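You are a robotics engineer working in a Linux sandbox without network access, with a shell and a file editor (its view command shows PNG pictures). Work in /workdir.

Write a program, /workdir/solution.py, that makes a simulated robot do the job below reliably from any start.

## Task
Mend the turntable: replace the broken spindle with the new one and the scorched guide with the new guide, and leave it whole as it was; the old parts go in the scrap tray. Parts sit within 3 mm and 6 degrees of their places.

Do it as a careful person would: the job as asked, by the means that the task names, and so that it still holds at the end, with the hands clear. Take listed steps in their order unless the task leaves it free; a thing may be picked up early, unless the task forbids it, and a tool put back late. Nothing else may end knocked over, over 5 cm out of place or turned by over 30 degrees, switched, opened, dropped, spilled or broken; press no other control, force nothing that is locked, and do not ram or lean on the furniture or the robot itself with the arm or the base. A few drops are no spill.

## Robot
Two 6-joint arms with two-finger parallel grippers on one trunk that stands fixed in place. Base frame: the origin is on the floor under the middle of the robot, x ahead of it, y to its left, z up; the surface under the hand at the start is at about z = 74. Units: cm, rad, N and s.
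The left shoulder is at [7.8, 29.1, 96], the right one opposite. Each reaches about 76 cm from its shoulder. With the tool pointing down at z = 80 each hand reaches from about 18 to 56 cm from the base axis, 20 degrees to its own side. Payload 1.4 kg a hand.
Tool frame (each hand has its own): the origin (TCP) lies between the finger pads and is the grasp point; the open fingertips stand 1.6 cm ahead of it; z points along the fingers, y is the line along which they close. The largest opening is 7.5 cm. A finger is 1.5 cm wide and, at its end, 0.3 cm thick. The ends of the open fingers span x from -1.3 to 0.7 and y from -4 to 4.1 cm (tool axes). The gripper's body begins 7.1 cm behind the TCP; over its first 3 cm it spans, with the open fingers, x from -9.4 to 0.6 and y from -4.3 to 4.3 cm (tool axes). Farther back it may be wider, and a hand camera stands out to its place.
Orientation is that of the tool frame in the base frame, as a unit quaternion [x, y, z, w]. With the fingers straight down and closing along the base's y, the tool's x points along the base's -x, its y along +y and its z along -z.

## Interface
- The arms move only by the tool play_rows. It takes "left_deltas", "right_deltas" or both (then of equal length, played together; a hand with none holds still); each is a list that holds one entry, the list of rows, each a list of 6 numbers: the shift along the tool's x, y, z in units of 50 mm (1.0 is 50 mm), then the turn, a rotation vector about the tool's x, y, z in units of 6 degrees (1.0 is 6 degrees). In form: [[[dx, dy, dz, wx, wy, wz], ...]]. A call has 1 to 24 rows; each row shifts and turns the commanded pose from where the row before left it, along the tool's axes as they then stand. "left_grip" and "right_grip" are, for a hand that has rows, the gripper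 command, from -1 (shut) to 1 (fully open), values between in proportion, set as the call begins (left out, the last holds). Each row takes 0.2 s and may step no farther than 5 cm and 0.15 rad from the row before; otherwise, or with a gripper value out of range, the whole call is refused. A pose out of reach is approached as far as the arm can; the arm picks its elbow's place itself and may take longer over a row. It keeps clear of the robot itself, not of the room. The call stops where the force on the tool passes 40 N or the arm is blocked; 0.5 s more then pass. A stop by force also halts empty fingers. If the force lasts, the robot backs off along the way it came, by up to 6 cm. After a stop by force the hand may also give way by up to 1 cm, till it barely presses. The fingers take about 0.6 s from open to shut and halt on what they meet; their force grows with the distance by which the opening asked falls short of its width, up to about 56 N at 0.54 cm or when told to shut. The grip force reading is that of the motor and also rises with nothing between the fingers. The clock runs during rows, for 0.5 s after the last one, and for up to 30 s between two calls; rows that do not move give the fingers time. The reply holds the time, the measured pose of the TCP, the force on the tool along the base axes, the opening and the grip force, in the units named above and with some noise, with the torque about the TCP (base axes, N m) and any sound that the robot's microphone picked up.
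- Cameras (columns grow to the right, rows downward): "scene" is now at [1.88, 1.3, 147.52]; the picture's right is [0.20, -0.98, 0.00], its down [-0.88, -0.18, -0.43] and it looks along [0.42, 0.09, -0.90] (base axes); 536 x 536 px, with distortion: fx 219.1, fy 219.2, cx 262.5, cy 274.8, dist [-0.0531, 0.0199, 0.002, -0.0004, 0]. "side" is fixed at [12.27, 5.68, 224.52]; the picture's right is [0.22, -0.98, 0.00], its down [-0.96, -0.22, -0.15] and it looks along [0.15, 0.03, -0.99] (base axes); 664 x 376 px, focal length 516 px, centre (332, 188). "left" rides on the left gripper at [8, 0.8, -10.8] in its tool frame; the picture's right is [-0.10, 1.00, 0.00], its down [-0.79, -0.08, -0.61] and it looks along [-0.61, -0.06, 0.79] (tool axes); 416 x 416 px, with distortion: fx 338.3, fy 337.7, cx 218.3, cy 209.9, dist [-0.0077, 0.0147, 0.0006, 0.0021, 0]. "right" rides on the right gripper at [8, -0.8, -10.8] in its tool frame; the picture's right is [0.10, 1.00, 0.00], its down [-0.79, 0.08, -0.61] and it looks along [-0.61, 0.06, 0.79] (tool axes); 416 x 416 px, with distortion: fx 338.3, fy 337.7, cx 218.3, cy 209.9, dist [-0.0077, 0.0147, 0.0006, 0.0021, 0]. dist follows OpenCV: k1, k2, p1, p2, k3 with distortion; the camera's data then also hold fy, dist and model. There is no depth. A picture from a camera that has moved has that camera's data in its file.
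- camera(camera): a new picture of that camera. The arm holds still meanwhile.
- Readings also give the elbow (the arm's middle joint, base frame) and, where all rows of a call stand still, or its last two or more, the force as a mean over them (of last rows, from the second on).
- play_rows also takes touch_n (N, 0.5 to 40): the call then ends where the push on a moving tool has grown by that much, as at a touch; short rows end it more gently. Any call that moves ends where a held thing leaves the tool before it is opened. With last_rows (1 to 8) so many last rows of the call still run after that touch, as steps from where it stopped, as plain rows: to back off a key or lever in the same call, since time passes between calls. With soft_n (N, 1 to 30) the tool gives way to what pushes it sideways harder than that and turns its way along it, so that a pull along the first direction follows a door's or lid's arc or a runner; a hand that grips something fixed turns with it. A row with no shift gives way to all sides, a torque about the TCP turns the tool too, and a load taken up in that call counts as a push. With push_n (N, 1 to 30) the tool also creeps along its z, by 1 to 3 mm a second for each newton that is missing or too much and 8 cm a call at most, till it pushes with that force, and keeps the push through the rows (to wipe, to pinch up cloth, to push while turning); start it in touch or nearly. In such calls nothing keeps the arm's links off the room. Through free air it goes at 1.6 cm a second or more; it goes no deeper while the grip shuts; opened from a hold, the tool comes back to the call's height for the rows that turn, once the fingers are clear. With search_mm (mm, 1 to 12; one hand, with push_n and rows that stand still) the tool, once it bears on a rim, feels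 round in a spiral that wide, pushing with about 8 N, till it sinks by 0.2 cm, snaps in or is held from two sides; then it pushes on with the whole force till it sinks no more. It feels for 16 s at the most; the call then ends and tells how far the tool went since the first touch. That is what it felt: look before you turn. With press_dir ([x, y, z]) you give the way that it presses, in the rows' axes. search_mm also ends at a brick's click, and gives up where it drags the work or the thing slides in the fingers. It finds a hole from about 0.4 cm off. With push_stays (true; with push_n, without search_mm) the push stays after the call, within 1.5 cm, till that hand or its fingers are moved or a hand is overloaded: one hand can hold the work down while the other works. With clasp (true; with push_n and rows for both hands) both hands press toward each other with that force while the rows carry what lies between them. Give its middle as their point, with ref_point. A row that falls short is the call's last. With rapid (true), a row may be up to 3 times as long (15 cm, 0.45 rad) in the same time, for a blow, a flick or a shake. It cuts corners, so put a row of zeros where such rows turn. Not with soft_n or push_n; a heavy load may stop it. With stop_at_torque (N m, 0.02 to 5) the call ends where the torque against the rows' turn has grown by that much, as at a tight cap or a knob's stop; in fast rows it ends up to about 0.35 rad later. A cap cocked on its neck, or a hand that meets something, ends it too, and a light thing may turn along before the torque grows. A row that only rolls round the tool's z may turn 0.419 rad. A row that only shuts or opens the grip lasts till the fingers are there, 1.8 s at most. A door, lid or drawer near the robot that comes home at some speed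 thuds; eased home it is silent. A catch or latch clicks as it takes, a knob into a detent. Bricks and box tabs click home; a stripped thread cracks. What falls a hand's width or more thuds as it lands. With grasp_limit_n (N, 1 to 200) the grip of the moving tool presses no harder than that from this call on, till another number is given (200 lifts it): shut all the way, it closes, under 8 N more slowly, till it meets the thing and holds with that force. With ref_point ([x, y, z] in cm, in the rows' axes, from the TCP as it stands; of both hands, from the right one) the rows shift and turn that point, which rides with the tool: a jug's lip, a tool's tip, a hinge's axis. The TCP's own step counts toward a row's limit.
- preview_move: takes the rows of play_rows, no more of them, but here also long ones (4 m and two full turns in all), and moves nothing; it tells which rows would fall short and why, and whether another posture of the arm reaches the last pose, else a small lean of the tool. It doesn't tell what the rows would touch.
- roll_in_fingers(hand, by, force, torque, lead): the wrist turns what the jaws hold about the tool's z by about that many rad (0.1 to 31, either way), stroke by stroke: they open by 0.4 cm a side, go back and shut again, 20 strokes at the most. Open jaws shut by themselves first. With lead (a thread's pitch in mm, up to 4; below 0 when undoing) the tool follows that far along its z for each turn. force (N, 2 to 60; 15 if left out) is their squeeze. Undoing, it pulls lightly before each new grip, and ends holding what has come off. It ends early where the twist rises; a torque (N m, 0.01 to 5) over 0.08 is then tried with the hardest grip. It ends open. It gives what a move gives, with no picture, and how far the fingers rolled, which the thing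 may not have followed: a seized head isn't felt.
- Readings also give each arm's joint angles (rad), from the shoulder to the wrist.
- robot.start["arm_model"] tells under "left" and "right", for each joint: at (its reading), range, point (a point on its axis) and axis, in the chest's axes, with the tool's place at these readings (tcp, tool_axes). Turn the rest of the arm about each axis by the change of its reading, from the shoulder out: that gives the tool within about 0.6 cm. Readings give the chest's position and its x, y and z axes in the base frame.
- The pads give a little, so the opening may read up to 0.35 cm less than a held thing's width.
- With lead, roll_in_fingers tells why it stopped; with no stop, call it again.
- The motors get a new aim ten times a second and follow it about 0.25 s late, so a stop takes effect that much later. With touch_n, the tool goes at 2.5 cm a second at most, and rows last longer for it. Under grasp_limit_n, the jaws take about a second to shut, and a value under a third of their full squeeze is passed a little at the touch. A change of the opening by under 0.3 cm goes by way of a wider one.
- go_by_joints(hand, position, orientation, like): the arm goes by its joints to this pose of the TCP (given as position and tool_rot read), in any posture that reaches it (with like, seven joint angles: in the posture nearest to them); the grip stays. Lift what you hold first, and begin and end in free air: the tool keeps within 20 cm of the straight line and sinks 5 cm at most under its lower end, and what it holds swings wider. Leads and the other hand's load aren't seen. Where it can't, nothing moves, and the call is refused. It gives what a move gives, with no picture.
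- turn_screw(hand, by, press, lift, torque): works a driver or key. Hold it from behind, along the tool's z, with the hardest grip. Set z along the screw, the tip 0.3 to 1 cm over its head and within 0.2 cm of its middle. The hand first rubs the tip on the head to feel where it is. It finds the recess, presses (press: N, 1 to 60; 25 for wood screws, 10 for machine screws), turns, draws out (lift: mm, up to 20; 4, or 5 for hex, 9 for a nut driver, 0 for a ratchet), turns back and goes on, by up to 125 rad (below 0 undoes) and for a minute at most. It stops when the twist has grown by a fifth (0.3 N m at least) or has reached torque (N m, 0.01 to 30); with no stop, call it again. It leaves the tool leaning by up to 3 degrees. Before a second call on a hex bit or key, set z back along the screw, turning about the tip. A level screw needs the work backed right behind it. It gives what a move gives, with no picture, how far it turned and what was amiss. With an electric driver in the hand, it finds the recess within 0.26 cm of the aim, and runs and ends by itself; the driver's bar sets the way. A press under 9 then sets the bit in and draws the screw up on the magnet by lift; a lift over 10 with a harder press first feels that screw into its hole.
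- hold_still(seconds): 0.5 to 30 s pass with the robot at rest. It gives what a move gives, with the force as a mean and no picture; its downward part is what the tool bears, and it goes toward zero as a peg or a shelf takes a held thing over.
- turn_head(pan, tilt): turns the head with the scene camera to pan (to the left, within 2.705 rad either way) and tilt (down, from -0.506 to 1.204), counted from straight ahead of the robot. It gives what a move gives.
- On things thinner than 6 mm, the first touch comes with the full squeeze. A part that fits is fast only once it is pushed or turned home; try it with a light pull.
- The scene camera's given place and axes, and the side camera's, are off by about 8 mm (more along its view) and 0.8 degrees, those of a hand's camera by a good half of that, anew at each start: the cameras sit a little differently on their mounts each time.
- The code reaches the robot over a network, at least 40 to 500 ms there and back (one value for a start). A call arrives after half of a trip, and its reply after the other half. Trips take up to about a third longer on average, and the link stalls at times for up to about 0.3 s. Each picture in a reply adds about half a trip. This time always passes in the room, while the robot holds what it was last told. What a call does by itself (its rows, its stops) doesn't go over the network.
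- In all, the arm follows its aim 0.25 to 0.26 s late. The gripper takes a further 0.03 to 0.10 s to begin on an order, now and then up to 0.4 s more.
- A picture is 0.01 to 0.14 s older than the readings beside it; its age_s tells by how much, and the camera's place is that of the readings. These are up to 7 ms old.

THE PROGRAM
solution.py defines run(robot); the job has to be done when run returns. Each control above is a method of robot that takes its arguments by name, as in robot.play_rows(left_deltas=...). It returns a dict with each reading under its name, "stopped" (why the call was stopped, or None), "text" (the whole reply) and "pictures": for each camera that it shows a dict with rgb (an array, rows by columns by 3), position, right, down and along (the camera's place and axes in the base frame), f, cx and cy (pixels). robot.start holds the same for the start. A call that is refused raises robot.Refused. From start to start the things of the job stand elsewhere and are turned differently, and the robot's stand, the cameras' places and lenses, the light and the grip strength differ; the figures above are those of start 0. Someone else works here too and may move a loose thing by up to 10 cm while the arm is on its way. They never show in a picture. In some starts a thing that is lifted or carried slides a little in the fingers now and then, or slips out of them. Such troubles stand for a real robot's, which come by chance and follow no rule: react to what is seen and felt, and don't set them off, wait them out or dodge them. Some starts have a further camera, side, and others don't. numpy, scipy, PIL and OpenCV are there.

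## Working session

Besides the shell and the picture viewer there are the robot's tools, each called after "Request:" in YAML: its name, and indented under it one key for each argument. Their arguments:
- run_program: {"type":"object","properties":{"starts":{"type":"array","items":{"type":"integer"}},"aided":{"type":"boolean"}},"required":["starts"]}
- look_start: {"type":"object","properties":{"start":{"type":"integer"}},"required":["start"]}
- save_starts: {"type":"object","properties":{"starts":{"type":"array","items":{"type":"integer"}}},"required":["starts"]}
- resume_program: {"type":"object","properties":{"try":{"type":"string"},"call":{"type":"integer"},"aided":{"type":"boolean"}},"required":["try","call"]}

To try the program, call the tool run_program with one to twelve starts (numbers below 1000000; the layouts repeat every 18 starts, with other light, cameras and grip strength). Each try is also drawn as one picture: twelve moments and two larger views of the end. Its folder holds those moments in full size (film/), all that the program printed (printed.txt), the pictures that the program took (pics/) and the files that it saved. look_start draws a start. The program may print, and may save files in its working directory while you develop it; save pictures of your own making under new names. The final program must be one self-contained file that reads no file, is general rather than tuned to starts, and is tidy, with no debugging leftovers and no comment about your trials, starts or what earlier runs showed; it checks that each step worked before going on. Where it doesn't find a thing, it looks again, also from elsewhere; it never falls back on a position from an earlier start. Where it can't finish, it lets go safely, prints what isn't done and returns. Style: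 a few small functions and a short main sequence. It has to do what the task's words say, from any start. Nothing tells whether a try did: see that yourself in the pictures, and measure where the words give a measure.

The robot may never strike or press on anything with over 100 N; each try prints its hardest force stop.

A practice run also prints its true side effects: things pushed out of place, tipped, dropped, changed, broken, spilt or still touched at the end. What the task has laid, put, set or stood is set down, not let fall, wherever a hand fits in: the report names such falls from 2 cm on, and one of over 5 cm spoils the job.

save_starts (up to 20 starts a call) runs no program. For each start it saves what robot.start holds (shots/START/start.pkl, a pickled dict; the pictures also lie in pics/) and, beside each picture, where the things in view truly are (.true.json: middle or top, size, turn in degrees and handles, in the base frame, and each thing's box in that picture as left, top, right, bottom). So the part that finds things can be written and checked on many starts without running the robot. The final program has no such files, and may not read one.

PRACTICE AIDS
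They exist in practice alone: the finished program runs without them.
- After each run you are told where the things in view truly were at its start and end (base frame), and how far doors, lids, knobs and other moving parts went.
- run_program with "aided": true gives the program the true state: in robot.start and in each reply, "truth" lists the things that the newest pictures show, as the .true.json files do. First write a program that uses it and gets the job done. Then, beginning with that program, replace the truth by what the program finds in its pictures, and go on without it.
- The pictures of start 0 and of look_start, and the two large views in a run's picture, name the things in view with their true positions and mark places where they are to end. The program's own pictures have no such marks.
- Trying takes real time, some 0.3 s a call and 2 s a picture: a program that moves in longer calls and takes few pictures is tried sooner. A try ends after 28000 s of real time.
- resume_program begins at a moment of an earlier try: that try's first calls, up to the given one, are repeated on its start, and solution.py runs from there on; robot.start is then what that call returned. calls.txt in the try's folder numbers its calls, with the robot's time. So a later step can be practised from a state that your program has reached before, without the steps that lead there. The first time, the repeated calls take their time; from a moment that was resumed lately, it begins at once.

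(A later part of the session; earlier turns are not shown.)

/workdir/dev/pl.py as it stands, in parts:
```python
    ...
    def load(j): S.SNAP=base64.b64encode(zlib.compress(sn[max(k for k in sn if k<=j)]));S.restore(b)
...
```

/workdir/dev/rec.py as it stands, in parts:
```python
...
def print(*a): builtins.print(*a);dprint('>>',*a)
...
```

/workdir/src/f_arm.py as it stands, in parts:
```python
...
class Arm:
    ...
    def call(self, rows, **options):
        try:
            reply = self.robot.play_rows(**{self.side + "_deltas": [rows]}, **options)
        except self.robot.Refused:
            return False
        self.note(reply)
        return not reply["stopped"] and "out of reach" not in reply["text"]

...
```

View /workdir/runs/090_start310011/film.png

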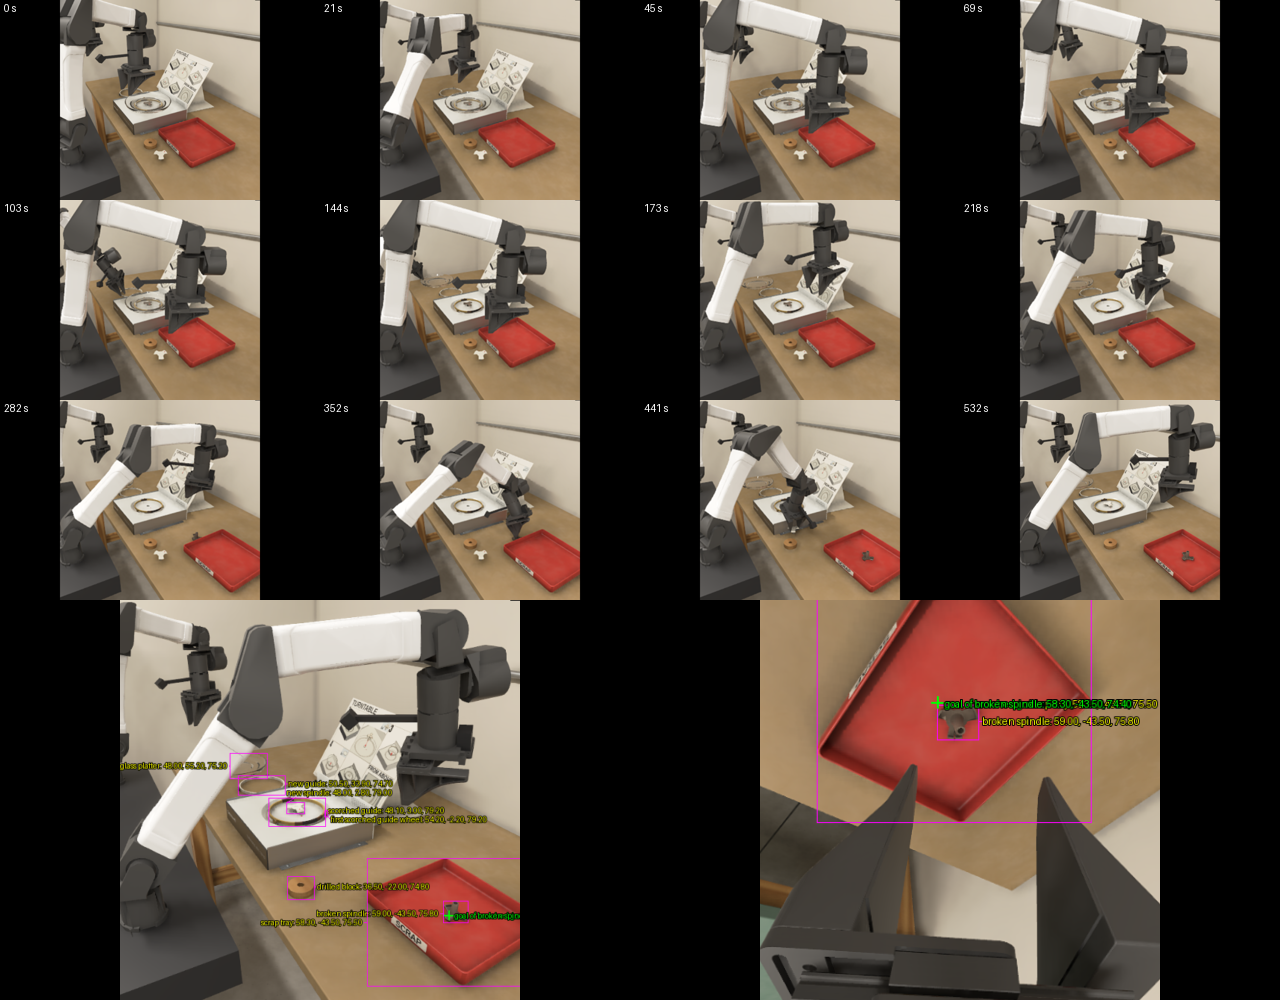

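```bash
cd /workdir; sed -n 70,125p runs/090_start310011/dbg.txt | cut -c1-210
```

```text
>> broken spindle: it is not between the fingers; trying again
#102 t207 r to [ 48.6 -15.6  84.3] err [-0.06 -0.02 -0.06] [-0.   0.1 -0. ] trim 6 Fz -0.6 w 0.0 0  
#104 t212 r to [ 47.3 -15.6  90.6] err [ 0.1  -0.33 -0.19] [-0.   0.2 -0.5] trim 5 Fz -0.8 w 5.64   
   pic 106 r broken spindle NO 0.20/14 chi 3 [ 49.01 -15.06  83.97] yaw -91.0 tilt 1.2  TRUE [51.5, -14.9, 75.5] -71.0 56
   pic 106 r broken spindle OK* 0.86/65 chi 1 [ 50.26 -14.13  76.13] yaw -69.5 tilt 57.0  TRUE [51.5, -14.9, 75.5] -71.0 56
#107 t218 r to [ 45.8 -28.6  96.1] err [ 0.04 -0.08  0.14] [-0.3 -0.1 -0.1] trim 6 Fz -1.2 w 5.64   
   pic 109 r scrap tray OK 0.87/72 chi 2 [ 54.39 -29.26  77.  ] yaw -0.8 tilt 0.1  TRUE [54.5, -29.0, 75.5] -90.0 0
>> PLAN 109 broken spindle right open 2.2 slant 40 [  2.78 -16.67  -2.84] yaw -69.1 tilt 57.1 TRUE [51.5, -14.9, 75.5] 56 -> [  7. -32.  -3.] 57
#111 t223 r to [ 49.1 -15.2  82.9] err [-0.15 -0.02 -0.11] [ 0.1  0.2 -0.2] trim 5 Fz 0.4 w 2.24   
   pic 113 r broken spindle NO 0.42/28 chi 1 [ 50.31 -14.13  76.15] yaw -69.6 tilt 57.1  TRUE [51.5, -14.9, 75.5] -71.0 56
   pic 113 r broken spindle OK* 0.88/59 chi 3 [ 50.23 -14.23  76.23] yaw -69.5 tilt 56.9  TRUE [51.5, -14.9, 75.5] -71.0 56
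#114 t227 r to [ 49.8 -15.3  80.4] err [0.03 0.1  0.18] [ 0.  -0.1  0.4] trim 6 Fz 0.0 w 2.24   
#115 t229 r to [ 49.8 -15.3  80.4] err [-0.03  0.01  0.09] [-0. -0.  0.] trim 6 Fz -0.2 w 2.24   
   pic 117 r broken spindle NO 0.38/26 chi 3 [ 50.23 -14.23  76.23] yaw -69.5 tilt 56.9  TRUE [51.5, -14.9, 75.5] -71.0 56
   pic 117 r broken spindle OK* 0.85/58 chi 3 [ 50.17 -14.27  76.33] yaw -69.6 tilt 57.1  TRUE [51.5, -14.9, 75.5] -71.0 56
#118 t232 r to [ 50.3 -15.4  78.8] err [0.   0.09 0.07] [0.1 0.1 0. ] trim 7 Fz 0.1 w 2.24   
#120 t237 r to [ 50.4 -15.3  82.4] err [-0.14  0.07 -0.32] [0.1 0.2 0.2] trim 5 Fz 0.0 w 0.43   
#121 t240 r to [ 54.6 -30.2  82.5] err [0.01 0.14 0.15] [ 0.2  0.  -0.1] trim 6 Fz -0.3 w 0.43   
#122 t243 r to [ 55.1 -30.2  80.7] err [-0.03 -0.    0.26] [0.  0.2 0.2] trim 12 Fz 1.1 w 0.43   
#123 t246 r to [ 54.5 -30.3  79.3] err [0.49 0.02 1.37] [ 0.1 -1.7  0. ] trim 12 Fz 6.4 w 0.43 1.0  
#124 t248 r to [ 55.  -30.2  80.6] err [0.14 0.02 0.29] [ 0.1 -0.3  0. ] trim 7 Fz 1.7 w 0.43 0  
#126 t253 r to [ 53.8 -30.2  86.9] err [-0.02 -0.05 -0.3 ] [-0.   0.3  0. ] trim 7 Fz -1.6 w 2.24   
#127 t255 r to [ 52.4 -28.5  86.4] err [ 0.18 -0.13  0.14] [-0.4 -0.4  0.5] trim 8 Fz 0.1 w 2.24   
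   pic 129 r broken spindle NO 0.31/22 chi 13 [ 54.73 -29.25  77.5 ] yaw -69.9 tilt 57.3  TRUE [57.2, -27.1, 75.4] 66.0 180
   pic 129 r broken spindle OK* 0.70/76 chi 2 [ 56.79 -27.6   76.58] yaw 177.8 tilt 55.0  TRUE [57.2, -27.1, 75.4] 66.0 180
   pic 131 r broken spindle NO 0.50/53 chi 1 [ 56.79 -27.6   76.58] yaw 177.8 tilt 55.0  TRUE [57.2, -27.1, 75.4] 66.0 180
   pic 131 r broken spindle OK* 0.75/81 chi 2 [ 56.85 -27.62  76.52] yaw 177.7 tilt 55.4  TRUE [57.2, -27.1, 75.4] 66.0 180
#132 t271 r to [ 55.8 -29.5  85.6] err [-0.2  -0.43 -0.58] [-0.1  1.  -0.7] trim 11 Fz -0.4 w 2.24   
   pic 134 r broken spindle NO 0.10/8 chi 6 [ 56.85 -27.62  76.52] yaw 177.7 tilt 55.4  TRUE [57.2, -27.1, 75.4] 66.0 180
#136 t279 r to [ 54.9 -24.5  85.1] err [ 0.24 -0.04  0.56] [ 0.3 -0.7 -0. ] trim 13 Fz 1.6 w 2.24   
   pic 138 r broken spindle NO 0.22/13 chi 7 [ 56.85 -27.62  76.52] yaw 177.7 tilt 55.4  TRUE [57.2, -27.1, 75.4] 66.0 180
#139 t282 r to [ 51.4 -25.3  95.8] err [0.05 0.04 0.2 ] [-0.  -0.5  0.3] trim 12 Fz -0.1 w 2.24   
   pic 141 r broken spindle NO 0.31/21 chi 4 [ 56.85 -27.62  76.52] yaw 177.7 tilt 55.4  TRUE [57.2, -27.1, 75.4] 66.0 180
#142 t289 r to [ 52.8 -30.3  86.5] err [ 0.13 -0.2   0.12] [-0.2 -0.4 -0.4] trim 13 Fz -0.2 w 2.24   
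   pic 144 r broken spindle NO 0.33/25 chi 4 [ 54.73 -29.25  77.5 ] yaw -69.9 tilt 57.3  TRUE [57.2, -27.1, 75.4] 66.0 180
   pic 144 r broken spindle OK* 0.63/62 chi 7 [ 56.53 -27.82  76.72] yaw -161.3 tilt 63.2  TRUE [57.2, -27.1, 75.4] 66.0 180
   pic 146 r broken spindle NO 0.42/40 chi 0 [ 56.53 -27.82  76.72] yaw -161.3 tilt 63.2  TRUE [57.2, -27.1, 75.4] 66.0 180
   pic 146 r broken spindle OK* 0.61/64 chi 1 [ 56.53 -27.87  76.81] yaw -161.0 tilt 63.3  TRUE [57.2, -27.1, 75.4] 66.0 180
#147 t302 r to [ 54.7 -29.   85.7] err [-0.23 -0.12 -0.29] [-0.1  0.5  0.1] trim 7 Fz 0.7 w 2.24   
   pic 149 r broken spindle NO 0.39/26 chi 2 [ 56.53 -27.87  76.81] yaw -161.0 tilt 63.3  TRUE [57.2, -27.1, 75.4] 66.0 180
#150 t308 r to [ 54.7 -24.7  85.2] err [-0.06 -0.05  0.06] [ 0.4 -0.1  0.3] trim 5 Fz -0.9 w 2.24   
   pic 152 r broken spindle NO 0.17/17 chi 2 [ 56.53 -27.87  76.81] yaw -161.0 tilt 63.3  TRUE [57.2, -27.1, 75.4] 66.0 180
#153 t311 r to [ 51.2 -25.5  95.9] err [0.12 0.16 0.64] [-0.2 -0.9  0.4] trim 13 Fz 1.4 w 2.24   
   pic 155 r broken spindle NO 0.37/22 chi 3 [ 56.53 -27.87  76.81] yaw -161.0 tilt 63.3  TRUE [57.2, -27.1, 75.4] 66.0 180
#156 t315 r to [ 54.  -27.2  86.5] err [-0.02 -0.18 -0.22] [ 0.1  0.5 -0.1] trim 19 Fz -1.2 w 2.24   
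   pic 158 r broken spindle NO 0.24/12 chi 5 [ 54.73 -29.25  77.5 ] yaw -69.9 tilt 57.3  TRUE [57.2, -27.1, 75.4] 66.0 180
   pic 158 r broken spindle OK 0.86/50 chi 0 [ 56.31 -27.41  74.57] yaw -55.4 tilt 177.5  TRUE [57.2, -27.1, 75.4] 66.0 180
   pic 160 r broken spindle OK 0.81/47 chi 0 [ 56.33 -27.42  74.54] yaw -46.9 tilt 177.9  TRUE [57.2, -27.1, 75.4] 66.0 180
#161 t329 r to [ 54.5 -28.6  83.6] err [-0.23 -0.05 -0.16] [-0.   0.3 -0.2] trim 11 Fz -0.9 w 2.24   
   pic 163 r broken spindle OK 0.73/41 chi 1 [ 56.39 -27.56  74.35] yaw 97.9 tilt 179.0  TRUE [57.2, -27.1, 75.4] 66.0 180
#164 t334 r to [ 45.7 -28.6  96.1] err [-0.14  0.13  0.11] [-0.2 -0.   0.5] trim 11 Fz -0.2 w 2.24   
   pic 166 r scrap tray NO 0.12/11 chi 0 [ 54.43 -29.25  77.  ] yaw -0.7 tilt 0.1  TRUE [58.3, -43.5, 75.5] -87.0 0
   pic 166 r scrap tray OK 0.82/56 chi 1 [ 57.99 -44.09  76.99] yaw 2.1 tilt 0.0  TRUE [58.3, -43.5, 75.5] -87.0 0
>> PLAN 166 broken spindle right open 3.2 slant 90 [  8.88 -30.06  -4.62] yaw 101.4 tilt 178.9 TRUE [57.2, -27.1, 75.4] 180 -> [ 11. -47.  -4.] 179
#168 t340 r to [ 55.  -25.4  80.8] err [-0.12 -0.19 -0.11] [ 0.3  0.  -0.1] trim 6 Fz -0.5 w 3.24   
   pic 170 r broken spindle OK 0.70/46 chi 1 [ 56.38 -27.56  74.32] yaw 24.1 tilt 179.4  TRUE [57.2, -27.1, 75.4] 66.0 180
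```

```bash
cd /workdir; cat > dev/trk.py <<'E'
import pickle,sys,numpy as np
L=pickle.load(open('/workdir/runs/%s/log.pkl'%sys.argv[1],'rb'));last={}
for i,(n,k,o) in enumerate(L):
    for t in o.get('truth',[]):
        if t['name'] in sys.argv[2:]:
            v=(tuple(t['centre']),t['yaw'],t['tilt'])
            if last.get(t['name'],(None,))[0]!=v: print(i,n,'t',o.get('t'),t['name'],v,'last seen',last.get(t['name'],(0,0))[1])
            if n=='camera' or t['name'] not in last or last[t['name']][0]!=v: last[t['name']]=(v,i)
E
python dev/trk.py 090_start310011 'scrap tray' 'broken spindle'; echo; python dev/trk.py 090_start310010 'scrap tray' 'new spindle'
```

```text
0 start t 0.0 scrap tray ((54.5, -29.0, 75.5), -90.0, 0) last seen 0
77 camera t None broken spindle ((48.3, 2.8, 79.0), -90.0, 0) last seen 0
95 play_rows t 195.7 broken spindle ((48.2, 2.7, 81.7), -91.0, 1) last seen 90
98 play_rows t 201.1 broken spindle ((50.4, -15.0, 80.9), -92.0, 1) last seen 97
99 play_rows t 202.2 broken spindle ((51.5, -14.9, 75.5), -71.0, 56) last seen 98
119 play_rows t 233.6 broken spindle ((51.4, -14.4, 76.0), -73.0, 73) last seen 117
120 play_rows t 236.8 broken spindle ((51.9, -15.8, 79.1), 140.0, 96) last seen 119
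120 play_rows t 236.8 scrap tray ((54.5, -29.3, 75.5), -90.0, 0) last seen 117
121 play_rows t 240.0 broken spindle ((56.4, -30.9, 79.5), 127.0, 96) last seen 120
121 play_rows t 240.0 scrap tray ((58.3, -43.4, 75.5), -87.0, 0) last seen 120
122 play_rows t 242.6 broken spindle ((56.8, -30.9, 77.8), 134.0, 97) last seen 121
122 play_rows t 242.6 scrap tray ((58.3, -43.5, 75.5), -87.0, 0) last seen 121
123 play_rows t 245.8 broken spindle ((56.9, -30.9, 77.8), 132.0, 98) last seen 122
125 play_rows t 249.0 broken spindle ((56.8, -30.6, 77.8), 114.0, 110) last seen 123
126 play_rows t 252.6 broken spindle ((57.2, -27.1, 75.4), 66.0, 180) last seen 125
178 play_rows t 353.9 broken spindle ((57.2, -27.1, 75.5), 66.0, 180) last seen 175
179 play_rows t 357.1 broken spindle ((57.1, -27.1, 78.1), 66.0, 179) last seen 178
182 play_rows t 362.4 broken spindle ((59.0, -43.9, 78.5), 65.0, 175) last seen 181
185 play_rows t 365.6 broken spindle ((59.6, -43.6, 77.3), 66.0, 177) last seen 184
186 play_rows t 368.6 broken spindle ((59.0, -43.5, 75.9), 66.0, 178) last seen 185
187 play_rows t 370.4 broken spindle ((59.1, -43.5, 75.9), 66.0, 178) last seen 186
188 play_rows t 371.6 broken spindle ((59.0, -43.5, 75.8), 66.0, 180) last seen 187

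0 start t 0.0 new spindle ((29.4, -15.5, 75.4), 115.0, 0) last seen 0
0 start t 0.0 scrap tray ((49.5, -29.0, 75.5), -90.0, 0) last seen 0
145 play_rows t 322.3 new spindle ((29.4, -15.5, 75.5), 108.0, 1) last seen 143
146 play_rows t 325.8 new spindle ((29.3, -15.5, 78.3), 108.0, 1) last seen 145
149 play_rows t 331.2 new spindle ((38.9, -14.3, 81.1), 108.0, 1) last seen 148
150 play_rows t 332.6 new spindle ((40.0, -14.3, 75.3), 158.0, 53) last seen 149
251 play_rows t 595.5 new spindle ((40.1, -14.3, 75.3), 158.0, 53) last seen 249
252 play_rows t 598.8 new spindle ((40.1, -14.3, 78.2), 159.0, 53) last seen 251
255 play_rows t 604.7 new spindle ((31.4, -31.4, 78.2), 158.0, 51) last seen 254
255 play_rows t 604.7 scrap tray ((46.3, -38.6, 75.5), -60.0, 0) last seen 254
256 play_rows t 605.8 new spindle ((31.4, -31.4, 78.2), 158.0, 52) last seen 255
258 play_rows t 609.3 new spindle ((31.4, -31.2, 77.4), 173.0, 82) last seen 257
258 play_rows t 609.3 scrap tray ((46.4, -38.8, 75.5), -60.0, 0) last seen 257
259 play_rows t 613.6 new spindle ((31.5, -31.1, 77.4), 171.0, 79) last seen 258
259 play_rows t 613.6 scrap tray ((46.4, -38.7, 75.5), -60.0, 0) last seen 258
260 play_rows t 615.8 new spindle ((31.5, -31.1, 77.4), 170.0, 79) last seen 259
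261 play_rows t 617.3 new spindle ((31.4, -30.0, 75.2), 162.0, 57) last seen 260
261 play_rows t 617.3 scrap tray ((47.1, -38.8, 75.5), -61.0, 0) last seen 259
279 play_rows t 659.2 new spindle ((31.8, -30.2, 75.2), 158.0, 57) last seen 275
280 play_rows t 663.1 new spindle ((31.9, -29.9, 77.5), 157.0, 56) last seen 279
283 play_rows t 670.9 new spindle ((29.8, -29.5, 83.2), 77.0, 26) last seen 282
284 play_rows t 676.1 new spindle ((29.6, -30.1, 78.1), 14.0, 0) last seen 283
287 play_rows t 680.9 new spindle ((30.5, -29.7, 76.2), 15.0, 3) last seen 286
288 play_rows t 684.0 new spindle ((29.8, -29.9, 75.5), 15.0, 1) last seen 287
289 play_rows t 685.9 new spindle ((29.8, -30.0, 75.5), 15.0, 1) last seen 288
290 play_rows t 687.3 new spindle ((29.8, -29.9, 75.4), 15.0, 0) last seen 289
291 play_rows t 692.9 new spindle ((29.9, -29.9, 75.4), 13.0, 0) last seen 290
303 play_rows t 716.4 new spindle ((29.9, -29.8, 75.5), 21.0, 1) last seen 301
304 play_rows t 719.9 new spindle ((30.0, -29.8, 78.2), 21.0, 1) last seen 303
305 play_rows t 721.0 new spindle ((30.0, -29.8, 78.3), 21.0, 1) last seen 304
307 play_rows t 727.7 new spindle ((40.9, -16.0, 84.3), -38.0, 1) last seen 306
308 play_rows t 732.9 new spindle ((43.4, 2.4, 82.0), -90.0, 1) last seen 307
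311 play_rows t 737.1 new spindle ((43.4, 2.8, 80.9), -90.0, 1) last seen 310
314 play_rows t 742.7 new spindle ((43.3, 2.9, 80.9), -90.0, 1) last seen 311
319 play_rows t 749.3 new spindle ((43.0, 2.8, 79.8), -90.0, 1) last seen 318
320 play_rows t 751.6 new spindle ((43.0, 2.8, 79.3), -90.0, 1) last seen 319
321 play_rows t 754.6 new spindle ((43.0, 2.8, 79.1), -90.0, 1) last seen 320
323 play_rows t 758.4 new spindle ((43.0, 2.8, 79.0), -90.0, 0) last seen 321
```

```bash
cd /workdir; for s in 310002 310007 310004; do echo "== $s"; sed -n '/DEVDROP/,$p' runs/090_start$s/dbg.txt | grep -v '^#' | grep -v ' NO ' | cut -c1-170 | head -34; done
```

```text
== 310002
>> DEVDROP broken spindle [  2.05 -17.18   3.6 ]
>> broken spindle: it is not between the fingers; trying again
   pic 102 r broken spindle OK* 0.67/43 chi 1 [ 43.47 -18.98  76.91] yaw -129.7 tilt 55.9  TRUE [43.5, -20.0, 75.5] -125.0 56
   pic 108 r broken spindle OK* 0.68/40 chi 3 [ 43.64 -19.13  76.47] yaw -128.7 tilt 55.5  TRUE [43.5, -20.0, 75.5] -125.0 56
   pic 111 r broken spindle OK* 0.70/43 chi 1 [ 43.69 -19.09  76.33] yaw -128.7 tilt 55.5  TRUE [43.5, -20.0, 75.5] -125.0 56
   pic 114 r scrap tray OK 0.79/89 chi 1 [ 49.45 -34.08  76.98] yaw -0.4 tilt 0.1  TRUE [49.5, -34.0, 75.5] -90.0 0
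>> PLAN 114 broken spindle right open 2.2 slant 0 [  1.08 -16.85  -2.68] yaw -128.6 tilt 55.5 TRUE [43.5, -20.0, 75.5] 56 -> [  7. -32.  -3.] 55
   pic 118 r broken spindle OK* 0.69/50 chi 1 [ 43.68 -19.08  76.41] yaw -128.6 tilt 55.5  TRUE [43.5, -20.0, 75.5] -125.0 56
>> broken spindle: it has been moved; trying again
   pic 127 r broken spindle OK* 0.67/55 chi 4 [ 43.05 -18.9   76.93] yaw -119.2 tilt 56.5  TRUE [43.5, -20.0, 75.5] -125.0 56
   pic 129 r broken spindle OK* 0.69/59 chi 1 [ 42.95 -18.87  77.02] yaw -118.2 tilt 56.4  TRUE [43.5, -20.0, 75.5] -125.0 56
   pic 141 r broken spindle OK* 0.73/69 chi 5 [ 44.25 -19.86  76.12] yaw -129.7 tilt 62.5  TRUE [43.5, -20.0, 75.5] -125.0 56
   pic 144 r scrap tray OK 0.79/91 chi 0 [ 49.46 -33.98  76.98] yaw -0.3 tilt 0.1  TRUE [49.5, -34.0, 75.5] -90.0 0
>> PLAN 144 broken spindle right open 2.2 slant 40 [  1.61 -17.72  -2.9 ] yaw -129.8 tilt 62.6 TRUE [43.5, -20.0, 75.5] 56 -> [  7. -32.  -3.] 62
>> broken spindle: it has been moved; trying again
   pic 150 r broken spindle OK* 0.64/27 chi 4 [ 44.02 -19.63  75.28] yaw -133.2 tilt 62.3  TRUE [43.5, -20.0, 75.5] -125.0 56
   pic 153 r scrap tray OK 0.76/89 chi 0 [ 49.47 -33.98  76.98] yaw -0.3 tilt 0.1  TRUE [49.5, -34.0, 75.5] -90.0 0
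Traceback (most recent call last):
  File "solution.py", line 1930, in run
    try: main(r)
         ~~~~^^^
  File "solution.py", line 1983, in main
    b.stage=i;dprint('=====',steps[i].__name__,len(r.log)-1);steps[i]()
                                                             ~~~~~~~~^^
  File "solution.py", line 1792, in replace_spindle
    self.take_out(self.old_spindle)
    ~~~~~~~~~~~~~^^^^^^^^^^^^^^^^^^
  File "solution.py", line 1765, in take_out
    self.scrap(part)
    ~~~~~~~~~~^^^^^^
  File "solution.py", line 1757, in scrap
    self.bring(part, lambda _: self.in_tray(part), goals, [self.right, self.left])
    ~~~~~~~~~~^^^^^^^^^^^^^^^^^^^^^^^^^^^^^^^^^^^^^^^^^^^^^^^^^^^^^^^^^^^^^^^^^^^^
  File "solution.py", line 1690, in bring
== 310007
>> DEVDROP broken spindle [  2.3  -17.13   3.6 ]
>> broken spindle: it is not between the fingers; trying again
   pic 103 r broken spindle OK* 0.82/72 chi 0 [44.15 -8.14 76.06] yaw -93.1 tilt 58.1  TRUE [43.1, -8.7, 75.6] 150.0 176
   pic 112 r broken spindle OK 0.82/33 chi 1 [43.05 -9.49 75.  ] yaw -99.9 tilt 151.2  TRUE [43.1, -8.7, 75.6] 150.0 176
   pic 115 r broken spindle OK 0.64/36 chi 11 [42.85 -9.24 74.28] yaw -100.3 tilt 151.1  TRUE [43.1, -8.7, 75.6] 150.0 176
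   pic 118 r broken spindle OK* 0.68/25 chi 1 [42.91 -9.25 74.17] yaw -100.8 tilt 151.3  TRUE [43.1, -8.7, 75.6] 150.0 176
   pic 121 r scrap tray OK 0.83/80 chi 1 [ 49.48 -24.22  76.99] yaw -0.5 tilt 0.1  TRUE [49.5, -24.0, 75.5] -90.0 0
Traceback (most recent call last):
  File "solution.py", line 1930, in run
    try: main(r)
         ~~~~^^^
  File "solution.py", line 1983, in main
    b.stage=i;dprint('=====',steps[i].__name__,len(r.log)-1);steps[i]()
                                                             ~~~~~~~~^^
  File "solution.py", line 1792, in replace_spindle
    self.take_out(self.old_spindle)
    ~~~~~~~~~~~~~^^^^^^^^^^^^^^^^^^
  File "solution.py", line 1765, in take_out
    self.scrap(part)
    ~~~~~~~~~~^^^^^^
  File "solution.py", line 1757, in scrap
    self.bring(part, lambda _: self.in_tray(part), goals, [self.right, self.left])
    ~~~~~~~~~~^^^^^^^^^^^^^^^^^^^^^^^^^^^^^^^^^^^^^^^^^^^^^^^^^^^^^^^^^^^^^^^^^^^^
  File "solution.py", line 1690, in bring
    transfer = Transfer(self, part, plan or self.plan_regrasp(part, poses, arms))
                                            ~~~~~~~~~~~~~~~~~^^^^^^^^^^^^^^^^^^^
  File "solution.py", line 1730, in plan_regrasp
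    raise GiveUp(f"no hand can take the {part.name}")
<run_path>.GiveUp: no hand can take the broken spindle

>> EXC GiveUp('no hand can take the broken spindle')
== 310004
>> DEVDROP broken spindle [  5.23 -17.19   3.6 ]
>> broken spindle: it is not between the fingers; trying again
   pic 114 r broken spindle OK* 0.82/72 chi 0 [ 44.23 -21.88  81.33] yaw -89.7 tilt 77.3  TRUE [43.6, -24.5, 76.4] 88.0 100
   pic 123 r broken spindle OK* 0.61/42 chi 2 [ 43.55 -23.73  76.58] yaw -100.4 tilt 64.5  TRUE [43.6, -24.5, 76.4] 88.0 100
   pic 131 r broken spindle OK* 0.61/46 chi 7 [ 60.64 -20.37  80.79] yaw 82.6 tilt 70.6  TRUE [43.6, -24.5, 76.4] 88.0 100
   pic 140 r broken spindle OK* 0.77/66 chi 0 [ 34.35 -24.22  76.04] yaw -90.5 tilt 80.6  TRUE [43.6, -24.5, 76.4] 88.0 100
   pic 149 r broken spindle OK* 0.68/68 chi 0 [ 30.41 -26.83  81.24] yaw -86.8 tilt 57.4  TRUE [43.6, -24.5, 76.4] 88.0 100
   pic 159 r broken spindle OK* 0.85/57 chi 0 [ 35.93 -26.06  75.96] yaw 89.2 tilt 58.2  TRUE [43.6, -24.5, 76.4] 88.0 100
   pic 162 r scrap tray OK 0.83/91 chi 1 [ 44.4  -39.37  76.98] yaw -0.2 tilt 0.1  TRUE [44.5, -39.0, 75.5] -90.0 0
>> PLAN 162 broken spindle right open 2.2 slant 40 [ -1.76 -18.49  -3.05] yaw 89.3 tilt 58.2 TRUE [43.6, -24.5, 76.4] 100 -> [  7. -32.  -3.] 58
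>> broken spindle: it has been moved; trying again
   pic 171 r broken spindle OK* 0.74/78 chi 1 [ 27.82 -26.86  81.36] yaw -91.0 tilt 57.1  TRUE [43.6, -24.5, 76.4] 88.0 100
   pic 180 r broken spindle OK* 0.62/54 chi 10 [ 34.6  -26.52  75.77] yaw 89.4 tilt 68.1  TRUE [43.6, -24.5, 76.4] 88.0 100
   pic 183 r scrap tray OK 0.80/89 chi 1 [ 44.57 -39.33  76.98] yaw -0.2 tilt 0.1  TRUE [44.5, -39.0, 75.5] -90.0 0
>> PLAN 183 broken spindle right open 2.2 slant 20 [ -3.2  -18.98  -3.24] yaw 89.5 tilt 68.1 TRUE [43.6, -24.5, 76.4] 100 -> [  7. -32.  -3.] 68
>> broken spindle: it has been moved; trying again
   pic 189 r broken spindle OK* 0.75/21 chi 0 [ 39.77 -22.74  75.23] yaw -27.8 tilt 150.6  TRUE [43.6, -24.5, 76.4] 88.0 100
   pic 198 r broken spindle OK 0.79/82 chi 2 [ 27.69 -26.6   81.33] yaw -94.1 tilt 56.0  TRUE [43.6, -24.5, 76.4] 88.0 100
   pic 210 r broken spindle OK* 0.65/35 chi 0 [ 25.19 -27.12  79.99] yaw -102.0 tilt 151.9  TRUE [43.6, -24.5, 76.4] 88.0 100
   pic 213 r broken spindle OK* 0.60/35 chi 19 [ 24.99 -27.    78.75] yaw -95.3 tilt 151.4  TRUE [43.6, -24.5, 76.4] 88.0 100
   pic 216 r broken spindle OK* 0.90/54 chi 15 [ 25.22 -27.07  77.97] yaw 142.6 tilt 154.0  TRUE [43.6, -24.5, 76.4] 88.0 100
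   pic 219 r scrap tray OK 0.82/94 chi 0 [ 44.61 -39.37  76.99] yaw -0.1 tilt 0.1  TRUE [44.5, -39.0, 75.5] -90.0 0
>> PLAN 219 broken spindle right open 3.2 slant 90 [-12.66 -19.55  -1.03] yaw 142.5 tilt 154.0 TRUE [43.6, -24.5, 76.4] 100 -> [  7. -32.  -4.] 154
   pic 223 r broken spindle OK* 0.60/35 chi 2 [ 25.19 -27.06  77.86] yaw 140.9 tilt 154.1  TRUE [43.6, -24.5, 76.4] 88.0 100
>> broken spindle: it has been moved; trying again
   pic 231 r broken spindle OK* 0.78/45 chi 1 [ 25.27 -26.94  77.6 ] yaw 139.1 tilt 157.1  TRUE [43.6, -24.5, 76.4] 88.0 100
   pic 234 r scrap tray OK 0.81/88 chi 1 [ 44.63 -39.32  76.99] yaw -0.2 tilt 0.1  TRUE [44.5, -39.0, 75.5] -90.0 0
>> PLAN 234 broken spindle right open 3.2 slant 90 [-12.56 -19.4   -1.39] yaw 139.1 tilt 157.1 TRUE [43.6, -24.5, 76.4] 100 -> [  7. -32.  -4.] 157
   pic 238 r broken spindle OK* 0.86/51 chi 3 [ 25.23 -26.99  77.41] yaw 140.1 tilt 157.8  TRUE [43.6, -24.5, 76.4] 88.0 100
   pic 241 r broken spindle OK* 0.76/44 chi 1 [ 25.24 -26.98  77.35] yaw 137.7 tilt 158.4  TRUE [43.6, -24.5, 76.4] 88.0 100
>> broken spindle: it is not between the fingers; trying again
   pic 248 r broken spindle OK* 0.93/53 chi 1 [ 25.17 -26.99  77.56] yaw 152.1 tilt 163.0  TRUE [43.6, -24.5, 76.4] 88.0 100
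   pic 251 r scrap tray OK 0.82/87 chi 1 [ 44.62 -39.31  76.99] yaw -0.3 tilt 0.1  TRUE [44.5, -39.0, 75.5] -90.0 0
>> PLAN 251 broken spindle right open 3.2 slant 90 [-12.63 -19.48  -1.43] yaw 151.9 tilt 163.0 TRUE [43.6, -24.5, 76.4] 100 -> [  7. -32.  -4.] 163
```

```bash
cd /workdir; cat dev/mo.py; cat src/b_fit.py src/e_belief.py | head -340
```

```text
"""montage of a run's own pictures: RUN first last [scale cols]"""
import sys,glob,cv2,numpy as np,os
d='/workdir/runs/'+sys.argv[1];a,b=int(sys.argv[2]),int(sys.argv[3]);s=float(sys.argv[4]) if len(sys.argv)>4 else .6;c=int(sys.argv[5]) if len(sys.argv)>5 else 5
ims=[]
for f in sorted(glob.glob(d+'/pics/*.png')):
    n=os.path.basename(f)
    if a<=int(n[:3])<=b:
        im=cv2.resize(cv2.imread(f),(int(416*s),)*2,interpolation=cv2.INTER_AREA);cv2.putText(im,n[:-4],(3,14),0,.5,(0,255,255),1);ims.append(im)
while len(ims)%c: ims.append(0*ims[0])
cv2.imwrite('/workdir/v/a.png',np.vstack([np.hstack(ims[i:i+c]) for i in range(0,len(ims),c)]))
# ---------------------------------------------------------------- pictures and outline fitting

BRIGHT, PALE, RED, WARM, COLD, DARK, ANY = range(7)
EDGE_NOISE, LEAST_RISE = 1.5, 0.04
Outline = namedtuple("Outline", "points tangents channels")
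Fit = namedtuple("Fit", "pose covariance share count")


def outline(corners, channel, step=0.5):
    """Edge samples along a path whose left side, as the camera sees it, is higher in the channel."""
    corners = np.array(corners, float)
    sides = np.diff(corners, axis=0)
    lengths = norm(sides, axis=1)
    counts = np.maximum(1, np.round(lengths / step).astype(int))
    which = np.repeat(np.arange(len(sides)), counts)
    shares = (np.cumsum(counts)[which] - np.arange(len(which)) - 0.5) / counts[which]
    return Outline(corners[which] + shares[:, None] * sides[which], sides[which] / lengths[which, None],
                   np.full(len(which), channel))


def joined(*outlines):
    return Outline(*map(np.concatenate, zip(*outlines)))


def only(edges, keep):
    return Outline(*(field[keep] for field in edges))


def sample(image, pixels):
    if not pixels.size:
        return np.zeros(pixels.shape[:2] + image.shape[2:], np.float32)
    return cv2.remap(image, pixels.astype(np.float32), None, cv2.INTER_LINEAR, borderMode=cv2.BORDER_REPLICATE)


def strength(difference):
    """A difference of colours counts whichever way it goes."""
    return norm(difference, axis=2) if difference.ndim == 3 else difference


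def silhouette(eye, pieces, channel, step, hiding=()):
    """The outline of convex pieces as seen from the eye, but for what other pieces hide or touch."""
    ahead = -eye / norm(eye)
    right = np.cross(ahead, np.eye(3)[np.abs(ahead).argmin()])
    axes = np.array([right, np.cross(ahead, right)]).T / norm(right)

    def flat(points):
        return (points - eye) @ axes / np.maximum((points - eye) @ ahead, 0.5)[:, None]

    scale = 190 / np.abs(flat(np.concatenate([*pieces, *hiding]))).max()
    filled, outlines = np.zeros((400, 400), np.uint8), []
    for piece in [*pieces, *hiding]:
        corners = np.round(16 * (200 + scale * flat(piece))).astype(np.int32)
        hull = cv2.convexHull(corners, clockwise=True, returnPoints=False)[:, 0]
        cv2.fillConvexPoly(filled, corners[hull], 1, shift=4)
        outlines.append(outline(piece[np.r_[hull, hull[0]]], channel, step))
    edges = joined(*outlines[:len(pieces)])
    along = flat(edges.points + 0.01 * edges.tangents) - flat(edges.points)
    outward = np.c_[-along[:, 1], along[:, 0]] / (norm(along, axis=1, keepdims=True) + 1e-12)
    columns, rows = np.round(200 + scale * flat(edges.points) + 3 * outward).astype(int).T
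    return only(edges, filled[rows, columns] == 0)


class Picture:
    """One camera picture, with the camera's pose and a mask of what the hand leaves free."""

    def __init__(self, shot, camera=None):
        self.camera = camera
        self.rgb = np.asarray(shot["rgb"], np.float32)
        self.focal = np.array([shot["f"], shot.get("fy", shot["f"])])
        self.centre = np.array([shot["cx"], shot["cy"]])
        self.distortion = np.array(shot.get("dist", np.zeros(5)), float)
        self.pose = shift(shot["position"])
        self.pose[:3, :3] = Rotation.from_matrix(np.c_[shot["right"], shot["down"], shot["along"]]).as_matrix()
        self.free = np.zeros(self.rgb.shape[:2], np.float32)
        self.free[3:-3, 3:-3] = 1
        smooth = cv2.GaussianBlur(self.rgb, (0, 0), 0.7) / 128
        red, green, blue = cv2.split(smooth)
        warmth = (red - blue) / (red + blue + 0.1)
        self.channels = {BRIGHT: smooth.mean(2), PALE: blue, DARK: -red, ANY: 0.6 * smooth,
                         RED: np.log((red + 0.1) / (green + 0.1)), WARM: warmth, COLD: -1.2 * warmth}

    def pixels(self, points):
        """Where points given in the camera's frame appear."""
        depth = np.maximum(points[..., 2], 0.5)
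        x, y = np.clip(points[..., 0] / depth, -3, 3), np.clip(points[..., 1] / depth, -3, 3)
        k1, k2, p1, p2, k3 = self.distortion
        r2 = np.minimum(x * x + y * y, 3.5)
        gain = 1 + r2 * (k1 + r2 * (k2 + r2 * k3))
        u = x * gain + 2 * p1 * x * y + p2 * (r2 + 2 * x * x)
        v = y * gain + 2 * p2 * x * y + p1 * (r2 + 2 * y * y)
        return np.stack([u, v], -1) * self.focal + self.centre

    def locate(self, points):
        """Where points of the room appear."""
        return self.pixels(apply(inv(self.camera.pose), points))

    def trace(self, pose, edges):
        """Pixels and normals of an outline whose pose is given in the camera's frame."""
        pixels = self.pixels(apply(pose, edges.points))
        along = self.pixels(apply(pose, edges.points + 0.05 * edges.tangents)) - pixels
        along /= norm(along, axis=1, keepdims=True) + 1e-9
        return pixels, np.c_[along[:, 1], -along[:, 0]]

    def motion(self, pose, edges, basis):
        """Pixel motion of each edge sample for each twist of the basis."""
        pixels = self.pixels(apply(pose, edges.points))
        moved = [self.pixels(apply(pose @ from_twist(1e-3 * twist), edges.points)) for twist in basis.T]
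        return (np.stack(moved, -1) - pixels[..., None]) / 1e-3

    def contrast(self, edges, pixels, normals, width):
        """Rise across the edges; pixels holds one row of places for each edge sample."""
        rise = np.zeros(pixels.shape[:2], np.float32)
        for channel in np.unique(edges.channels):
            rows = edges.channels == channel
            image, step = self.channels[channel], width * normals[rows, None]
            rise[rows] = strength(sample(image, pixels[rows] + step) - sample(image, pixels[rows] - step))
        return rise


def search_outline(picture, pose, basis, edges, free):
    """Coarse search: draws twists from the prior and keeps narrowing them to those that match best."""
    pixels, normals = picture.trace(pose, edges)
    keep = np.flatnonzero((np.abs(pixels - picture.centre) < 1.25 * picture.centre).all(1))
    if len(keep) < 8:
        return np.zeros(6)
    keep = keep[::1 + len(keep) // 160]
    edges, pixels, normals = only(edges, keep), pixels[keep], normals[keep]
    motion = picture.motion(pose, edges, basis)
    sizes, ways = np.linalg.eigh(np.einsum("nik,nil->kl", motion, motion) / len(keep))
    sizes = np.sqrt(np.maximum(sizes, 1e-9))
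    random = np.random.default_rng(0)
    tries = random.normal(size=(1500, 6)) * 1.2
    for width in np.geomspace(np.clip(sizes.max() / 3, 2, 9), 1.5, 5):
        places = pixels[:, None] + (motion @ tries.T).transpose(0, 2, 1)
        match = np.tanh(picture.contrast(edges, places, normals, width) / (3 * LEAST_RISE))
        seen = sample(free, places)
        score = (match * seen + 0.35 * (1 - seen)).mean(0) - 0.002 * (tries ** 2).sum(1)
        best = tries[np.argsort(-score)[:30]]
        jitter = random.normal(size=(900, 6)) * np.minimum(0.5, 0.6 * width / sizes) @ ways.T
        tries = np.r_[best, np.repeat(best, 30, 0) + jitter]
    return best[0]


def match_edges(picture, edges, pixels, normals, reach, free):
    """For each edge sample: the distance to the likeliest edge within reach, whether it is seen and found."""
    offsets = np.arange(-reach, reach + 0.1, 0.5)
    places = pixels[:, None] + offsets[:, None] * normals[:, None]
    along = np.c_[-normals[:, 1], normals[:, 0]][:, None]
    rise = np.mean([picture.contrast(edges, places + k * along, normals, 1.0) for k in (-1.5, 0, 1.5)], 0)
    before, here, after = rise[:, :-2], rise[:, 1:-1], rise[:, 2:]
    peaks = (here > before) & (here >= after) & (here > LEAST_RISE) & (sample(free, places)[:, 1:-1] > 0.5)
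    score = peaks * np.sqrt(np.abs(here)) * np.exp(-(offsets[1:-1] / reach) ** 2)
    best = np.arange(len(pixels)), score.argmax(1)
    bend = np.minimum(before[best] - 2 * here[best] + after[best], -1e-9)
    distance = offsets[1:-1][best[1]] + np.clip(0.25 * (before[best] - after[best]) / bend, -0.5, 0.5)
    seen = sample(free, pixels[None])[0] > 0.5
    return distance, seen, seen & peaks[best]


def refine_outline(picture, pose, basis, shape, free, state):
    for reach in (6, 4, 3, 2.5, 2, 2):
        now = pose @ from_twist(basis @ state)
        edges = shape(inv(now)[:3, 3])
        pixels, normals = picture.trace(now, edges)
        distance, seen, found = match_edges(picture, edges, pixels, normals, reach, free)
        slopes = np.einsum("ni,nik->nk", normals, picture.motion(now, edges, basis))
        step = np.zeros(6)
        for _ in range(4):
            weights = found / (1 + ((distance - slopes @ step) / (0.35 * reach)) ** 2) / EDGE_NOISE ** 2
            information = (slopes.T * weights) @ slopes
            step = np.linalg.solve(information + np.eye(6), (slopes.T * weights) @ distance - state)
        state = state + step
    good = found & (np.abs(distance - slopes @ step) < 1.2)
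    return Fit(pose @ from_twist(basis @ state), basis @ inv(information + np.eye(6)) @ basis.T,
               good.sum() / max(seen.sum(), 1), int(good.sum()))


def fit_outline(picture, pose, covariance, shape, free):
    """Fits a shape, which gives its outline for a place of the eye, near a pose in the camera's frame."""
    values, vectors = np.linalg.eigh(covariance)
    basis = vectors * np.sqrt(np.maximum(values, 1e-12))
    refine = partial(refine_outline, picture, pose, basis, shape, free)
    searched = refine(search_outline(picture, pose, basis, shape(inv(pose)[:3, 3]), free))
    direct = refine(np.zeros(6)) if searched.share < 0.85 else searched
    return direct if direct.share > searched.share + 0.08 and direct.count > searched.count else searched


def level_grid(centre, reach, cell):
    """Points of a level square; rows run along x and columns along y."""
    steps = np.arange(-round(reach / cell), round(reach / cell) + 1) * cell
    return centre + np.stack(np.meshgrid(steps, steps, 0, indexing="ij"), -1)[:, :, 0]


def likely_poses(picture, free, shape, rests, centre, reach, cell):
    """Slides the outline of each resting pose over a level plane; gives the poses that match best."""
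    eye = picture.camera.pose[:3, 3]
    rests = [shift(centre[:2], 0) @ rest for rest in rests]
    outlines = [shape(apply(inv(rest), eye)) for rest in rests]
    margin = int((max(norm(edges.points, axis=1).max() for edges in outlines) + 3) / cell)
    grid = level_grid(centre, reach + margin * cell, cell)
    pixels, size = picture.locate(grid), len(grid) - 2 * margin
    seen = cv2.erode(sample(free, pixels), np.ones((3, 3)))

    @lru_cache(None)
    def response(channel, way):
        image = cv2.GaussianBlur(sample(picture.channels[channel], pixels), (0, 0), 0.6)
        rise = np.cos(way) * cv2.Sobel(image, -1, 0, 1) + np.sin(way) * cv2.Sobel(image, -1, 1, 0)
        return np.tanh(strength(rise) / 0.6).astype(np.float32) * seen + 0.25 * (1 - seen)

    def on_plane(points):
        return (eye + (points - eye) * (centre[2] - eye[2]) / (points[:, 2:] - eye[2]) - centre)[:, :2] / cell

    scores = np.zeros((len(rests), size, size), np.float32)
    for score, rest, edges in zip(scores, rests, outlines):
        places = on_plane(apply(rest, edges.points))
        along = on_plane(apply(rest, edges.points + 0.05 * edges.tangents)) - places
        ways = np.round(heading(along.T) / rad(15) + 6) % 24 * rad(15)
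        for (i, j), channel, way in zip(np.clip(np.round(places) + margin, 0, 2 * margin).astype(int),
                                        edges.channels, ways):
            score += response(channel, way)[i:i + size, j:j + size]
        score /= len(places)
    poses = []
    for _ in range(4):
        k, i, j = np.unravel_index(scores.argmax(), scores.shape)
        poses.append(shift(grid[i + margin, j + margin] - centre) @ rests[k])
        scores[max(k - 2, 0):k + 3, max(i - 5, 0):i + 6, max(j - 5, 0):j + 6] = -1
    return poses


# ---------------------------------------------------------------- what is known, and how well

class Belief:
    """One Kalman filter over the arms' errors and the poses of all things."""

    def __init__(self):
        self.mean, self.covariance = np.zeros(0), np.zeros((0, 0))

    def update(self, slopes, prior, change, posterior):
        gain = self.covariance @ slopes.T @ inv(prior)
        self.mean += gain @ change
        self.covariance -= gain @ (prior - posterior) @ gain.T
        self.covariance = (self.covariance + self.covariance.T) / 2


class Unknown:
    """Six numbers of the belief, which may stand for the error of a pose."""

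    def __init__(self, belief, pose, covariance):
        self.belief, self.index = belief, slice(len(belief.mean), len(belief.mean) + 6)
        belief.mean, belief.covariance = np.pad(belief.mean, (0, 6)), np.pad(belief.covariance, (0, 6))
        self.reset(pose, covariance)

    def reset(self, pose, covariance):
        self.anchor = pose
        self.loosen(covariance, keep=0.0)

    def loosen(self, covariance, keep=1.0):
        self.belief.mean[self.index] *= keep
        self.belief.covariance[self.index] *= keep
        self.belief.covariance[:, self.index] *= keep
        self.belief.covariance[self.index, self.index] += covariance

    @property
    def value(self):
        return self.belief.mean[self.index]

    @property
    def local(self):
        return self.anchor @ from_twist(self.value)

    def columns(self, block):
        slopes = np.zeros((6, len(self.belief.mean)))
        slopes[:, self.index] = block
        return slopes


class Thing(Unknown):
    """A thing that rests in the room or rides in the hand of its holder."""
    solids, balls, share, clear = (), np.zeros((0, 4)), 0.6, False

    def __init__(self, belief, name):
        super().__init__(belief, np.eye(4), spread(0, 0))
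        self.name, self.holder, self.known = name, None, False

    def put(self, pose, covariance, holder=None):
        self.holder, self.known = holder, True
        self.reset(inv(holder.pose) @ pose if holder else pose, covariance)

    def shapes(self):
        """Functions that give the outline for a place of the eye, to be tried in turn."""
        return (self.shape,)

    def stances(self):
        """Lists of the poses in which it may rest on a surface, to be tried in turn."""
        return (self.rests,)

    def orient(self, picture):
        """Settles how the thing is turned where its outline leaves that open."""
        return True

    def spin(self, angle):
        """Turns the thing's frame about its axis and keeps what is known of its place."""
        change, belief = adjoint(turn("z", -angle)), self.belief
        self.anchor = self.anchor @ turn("z", angle)
        belief.mean[self.index] = change @ self.value
        belief.covariance[self.index] = change @ belief.covariance[self.index]
        belief.covariance[:, self.index] = belief.covariance[:, self.index] @ change.T

    @property
    def pose(self):
        return self.holder.pose @ self.local if self.holder else self.local

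    @property
    def point(self):
        return self.pose[:3, 3]

    def slopes(self):
        return self.columns(adjoint(self.pose)) + (self.holder.slopes() if self.holder else 0)


def measure(picture, thing, shape, free):
    """Fits an outline near where the thing is believed to be; gives the fit and the filter's update."""
    slopes = adjoint(inv(thing.pose)) @ (thing.slopes() - picture.camera.slopes())
    prior = slopes @ thing.belief.covariance @ slopes.T + spread(0.02, 0.1)
    expected = inv(picture.camera.pose) @ thing.pose
    fit = fit_outline(picture, expected, prior, shape, free)
    return fit, (slopes, prior, to_twist(inv(expected) @ fit.pose), fit.covariance)


def observe(picture, thing, shape, free):
    """Takes the picture into the belief if it shows the thing about where it should be."""
    fit, (slopes, prior, change, posterior) = measure(picture, thing, shape, free)
    seen = fit.share > thing.share and fit.count > 20 and change @ inv(prior) @ change < 35
    if seen:
        thing.belief.update(slopes, prior, change, posterior)
    return seen
```

```bash
cd /workdir; cat > dev/m2.py <<'E'
"""montage by call numbers: RUN:call,call RUN:call..."""
import sys,pickle,cv2,numpy as np
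ims=[]
for a in sys.argv[1:]:
    r,cs=a.split(':');L=pickle.load(open('/workdir/runs/%s/log.pkl'%r,'rb'))
    for c in map(int,cs.split(',')):
        im=np.ascontiguousarray(list(L[c][2]['pictures'].values())[0]['rgb'][...,::-1]);cv2.putText(im,'%s %d'%(r[-6:],c),(3,14),0,.5,(0,255,255),1);ims.append(im)
c=4 if len(ims)>6 else 3
while len(ims)%c: ims.append(0*ims[0])
cv2.imwrite('/workdir/v/a.png',np.vstack([np.hstack(ims[i:i+c]) for i in range(0,len(ims),c)]))
E
python dev/m2.py 090_start310002:102,111,118,141 090_start310007:103,112,115,118 090_start310004:114,123,140,216
```

```text
(no output)
```

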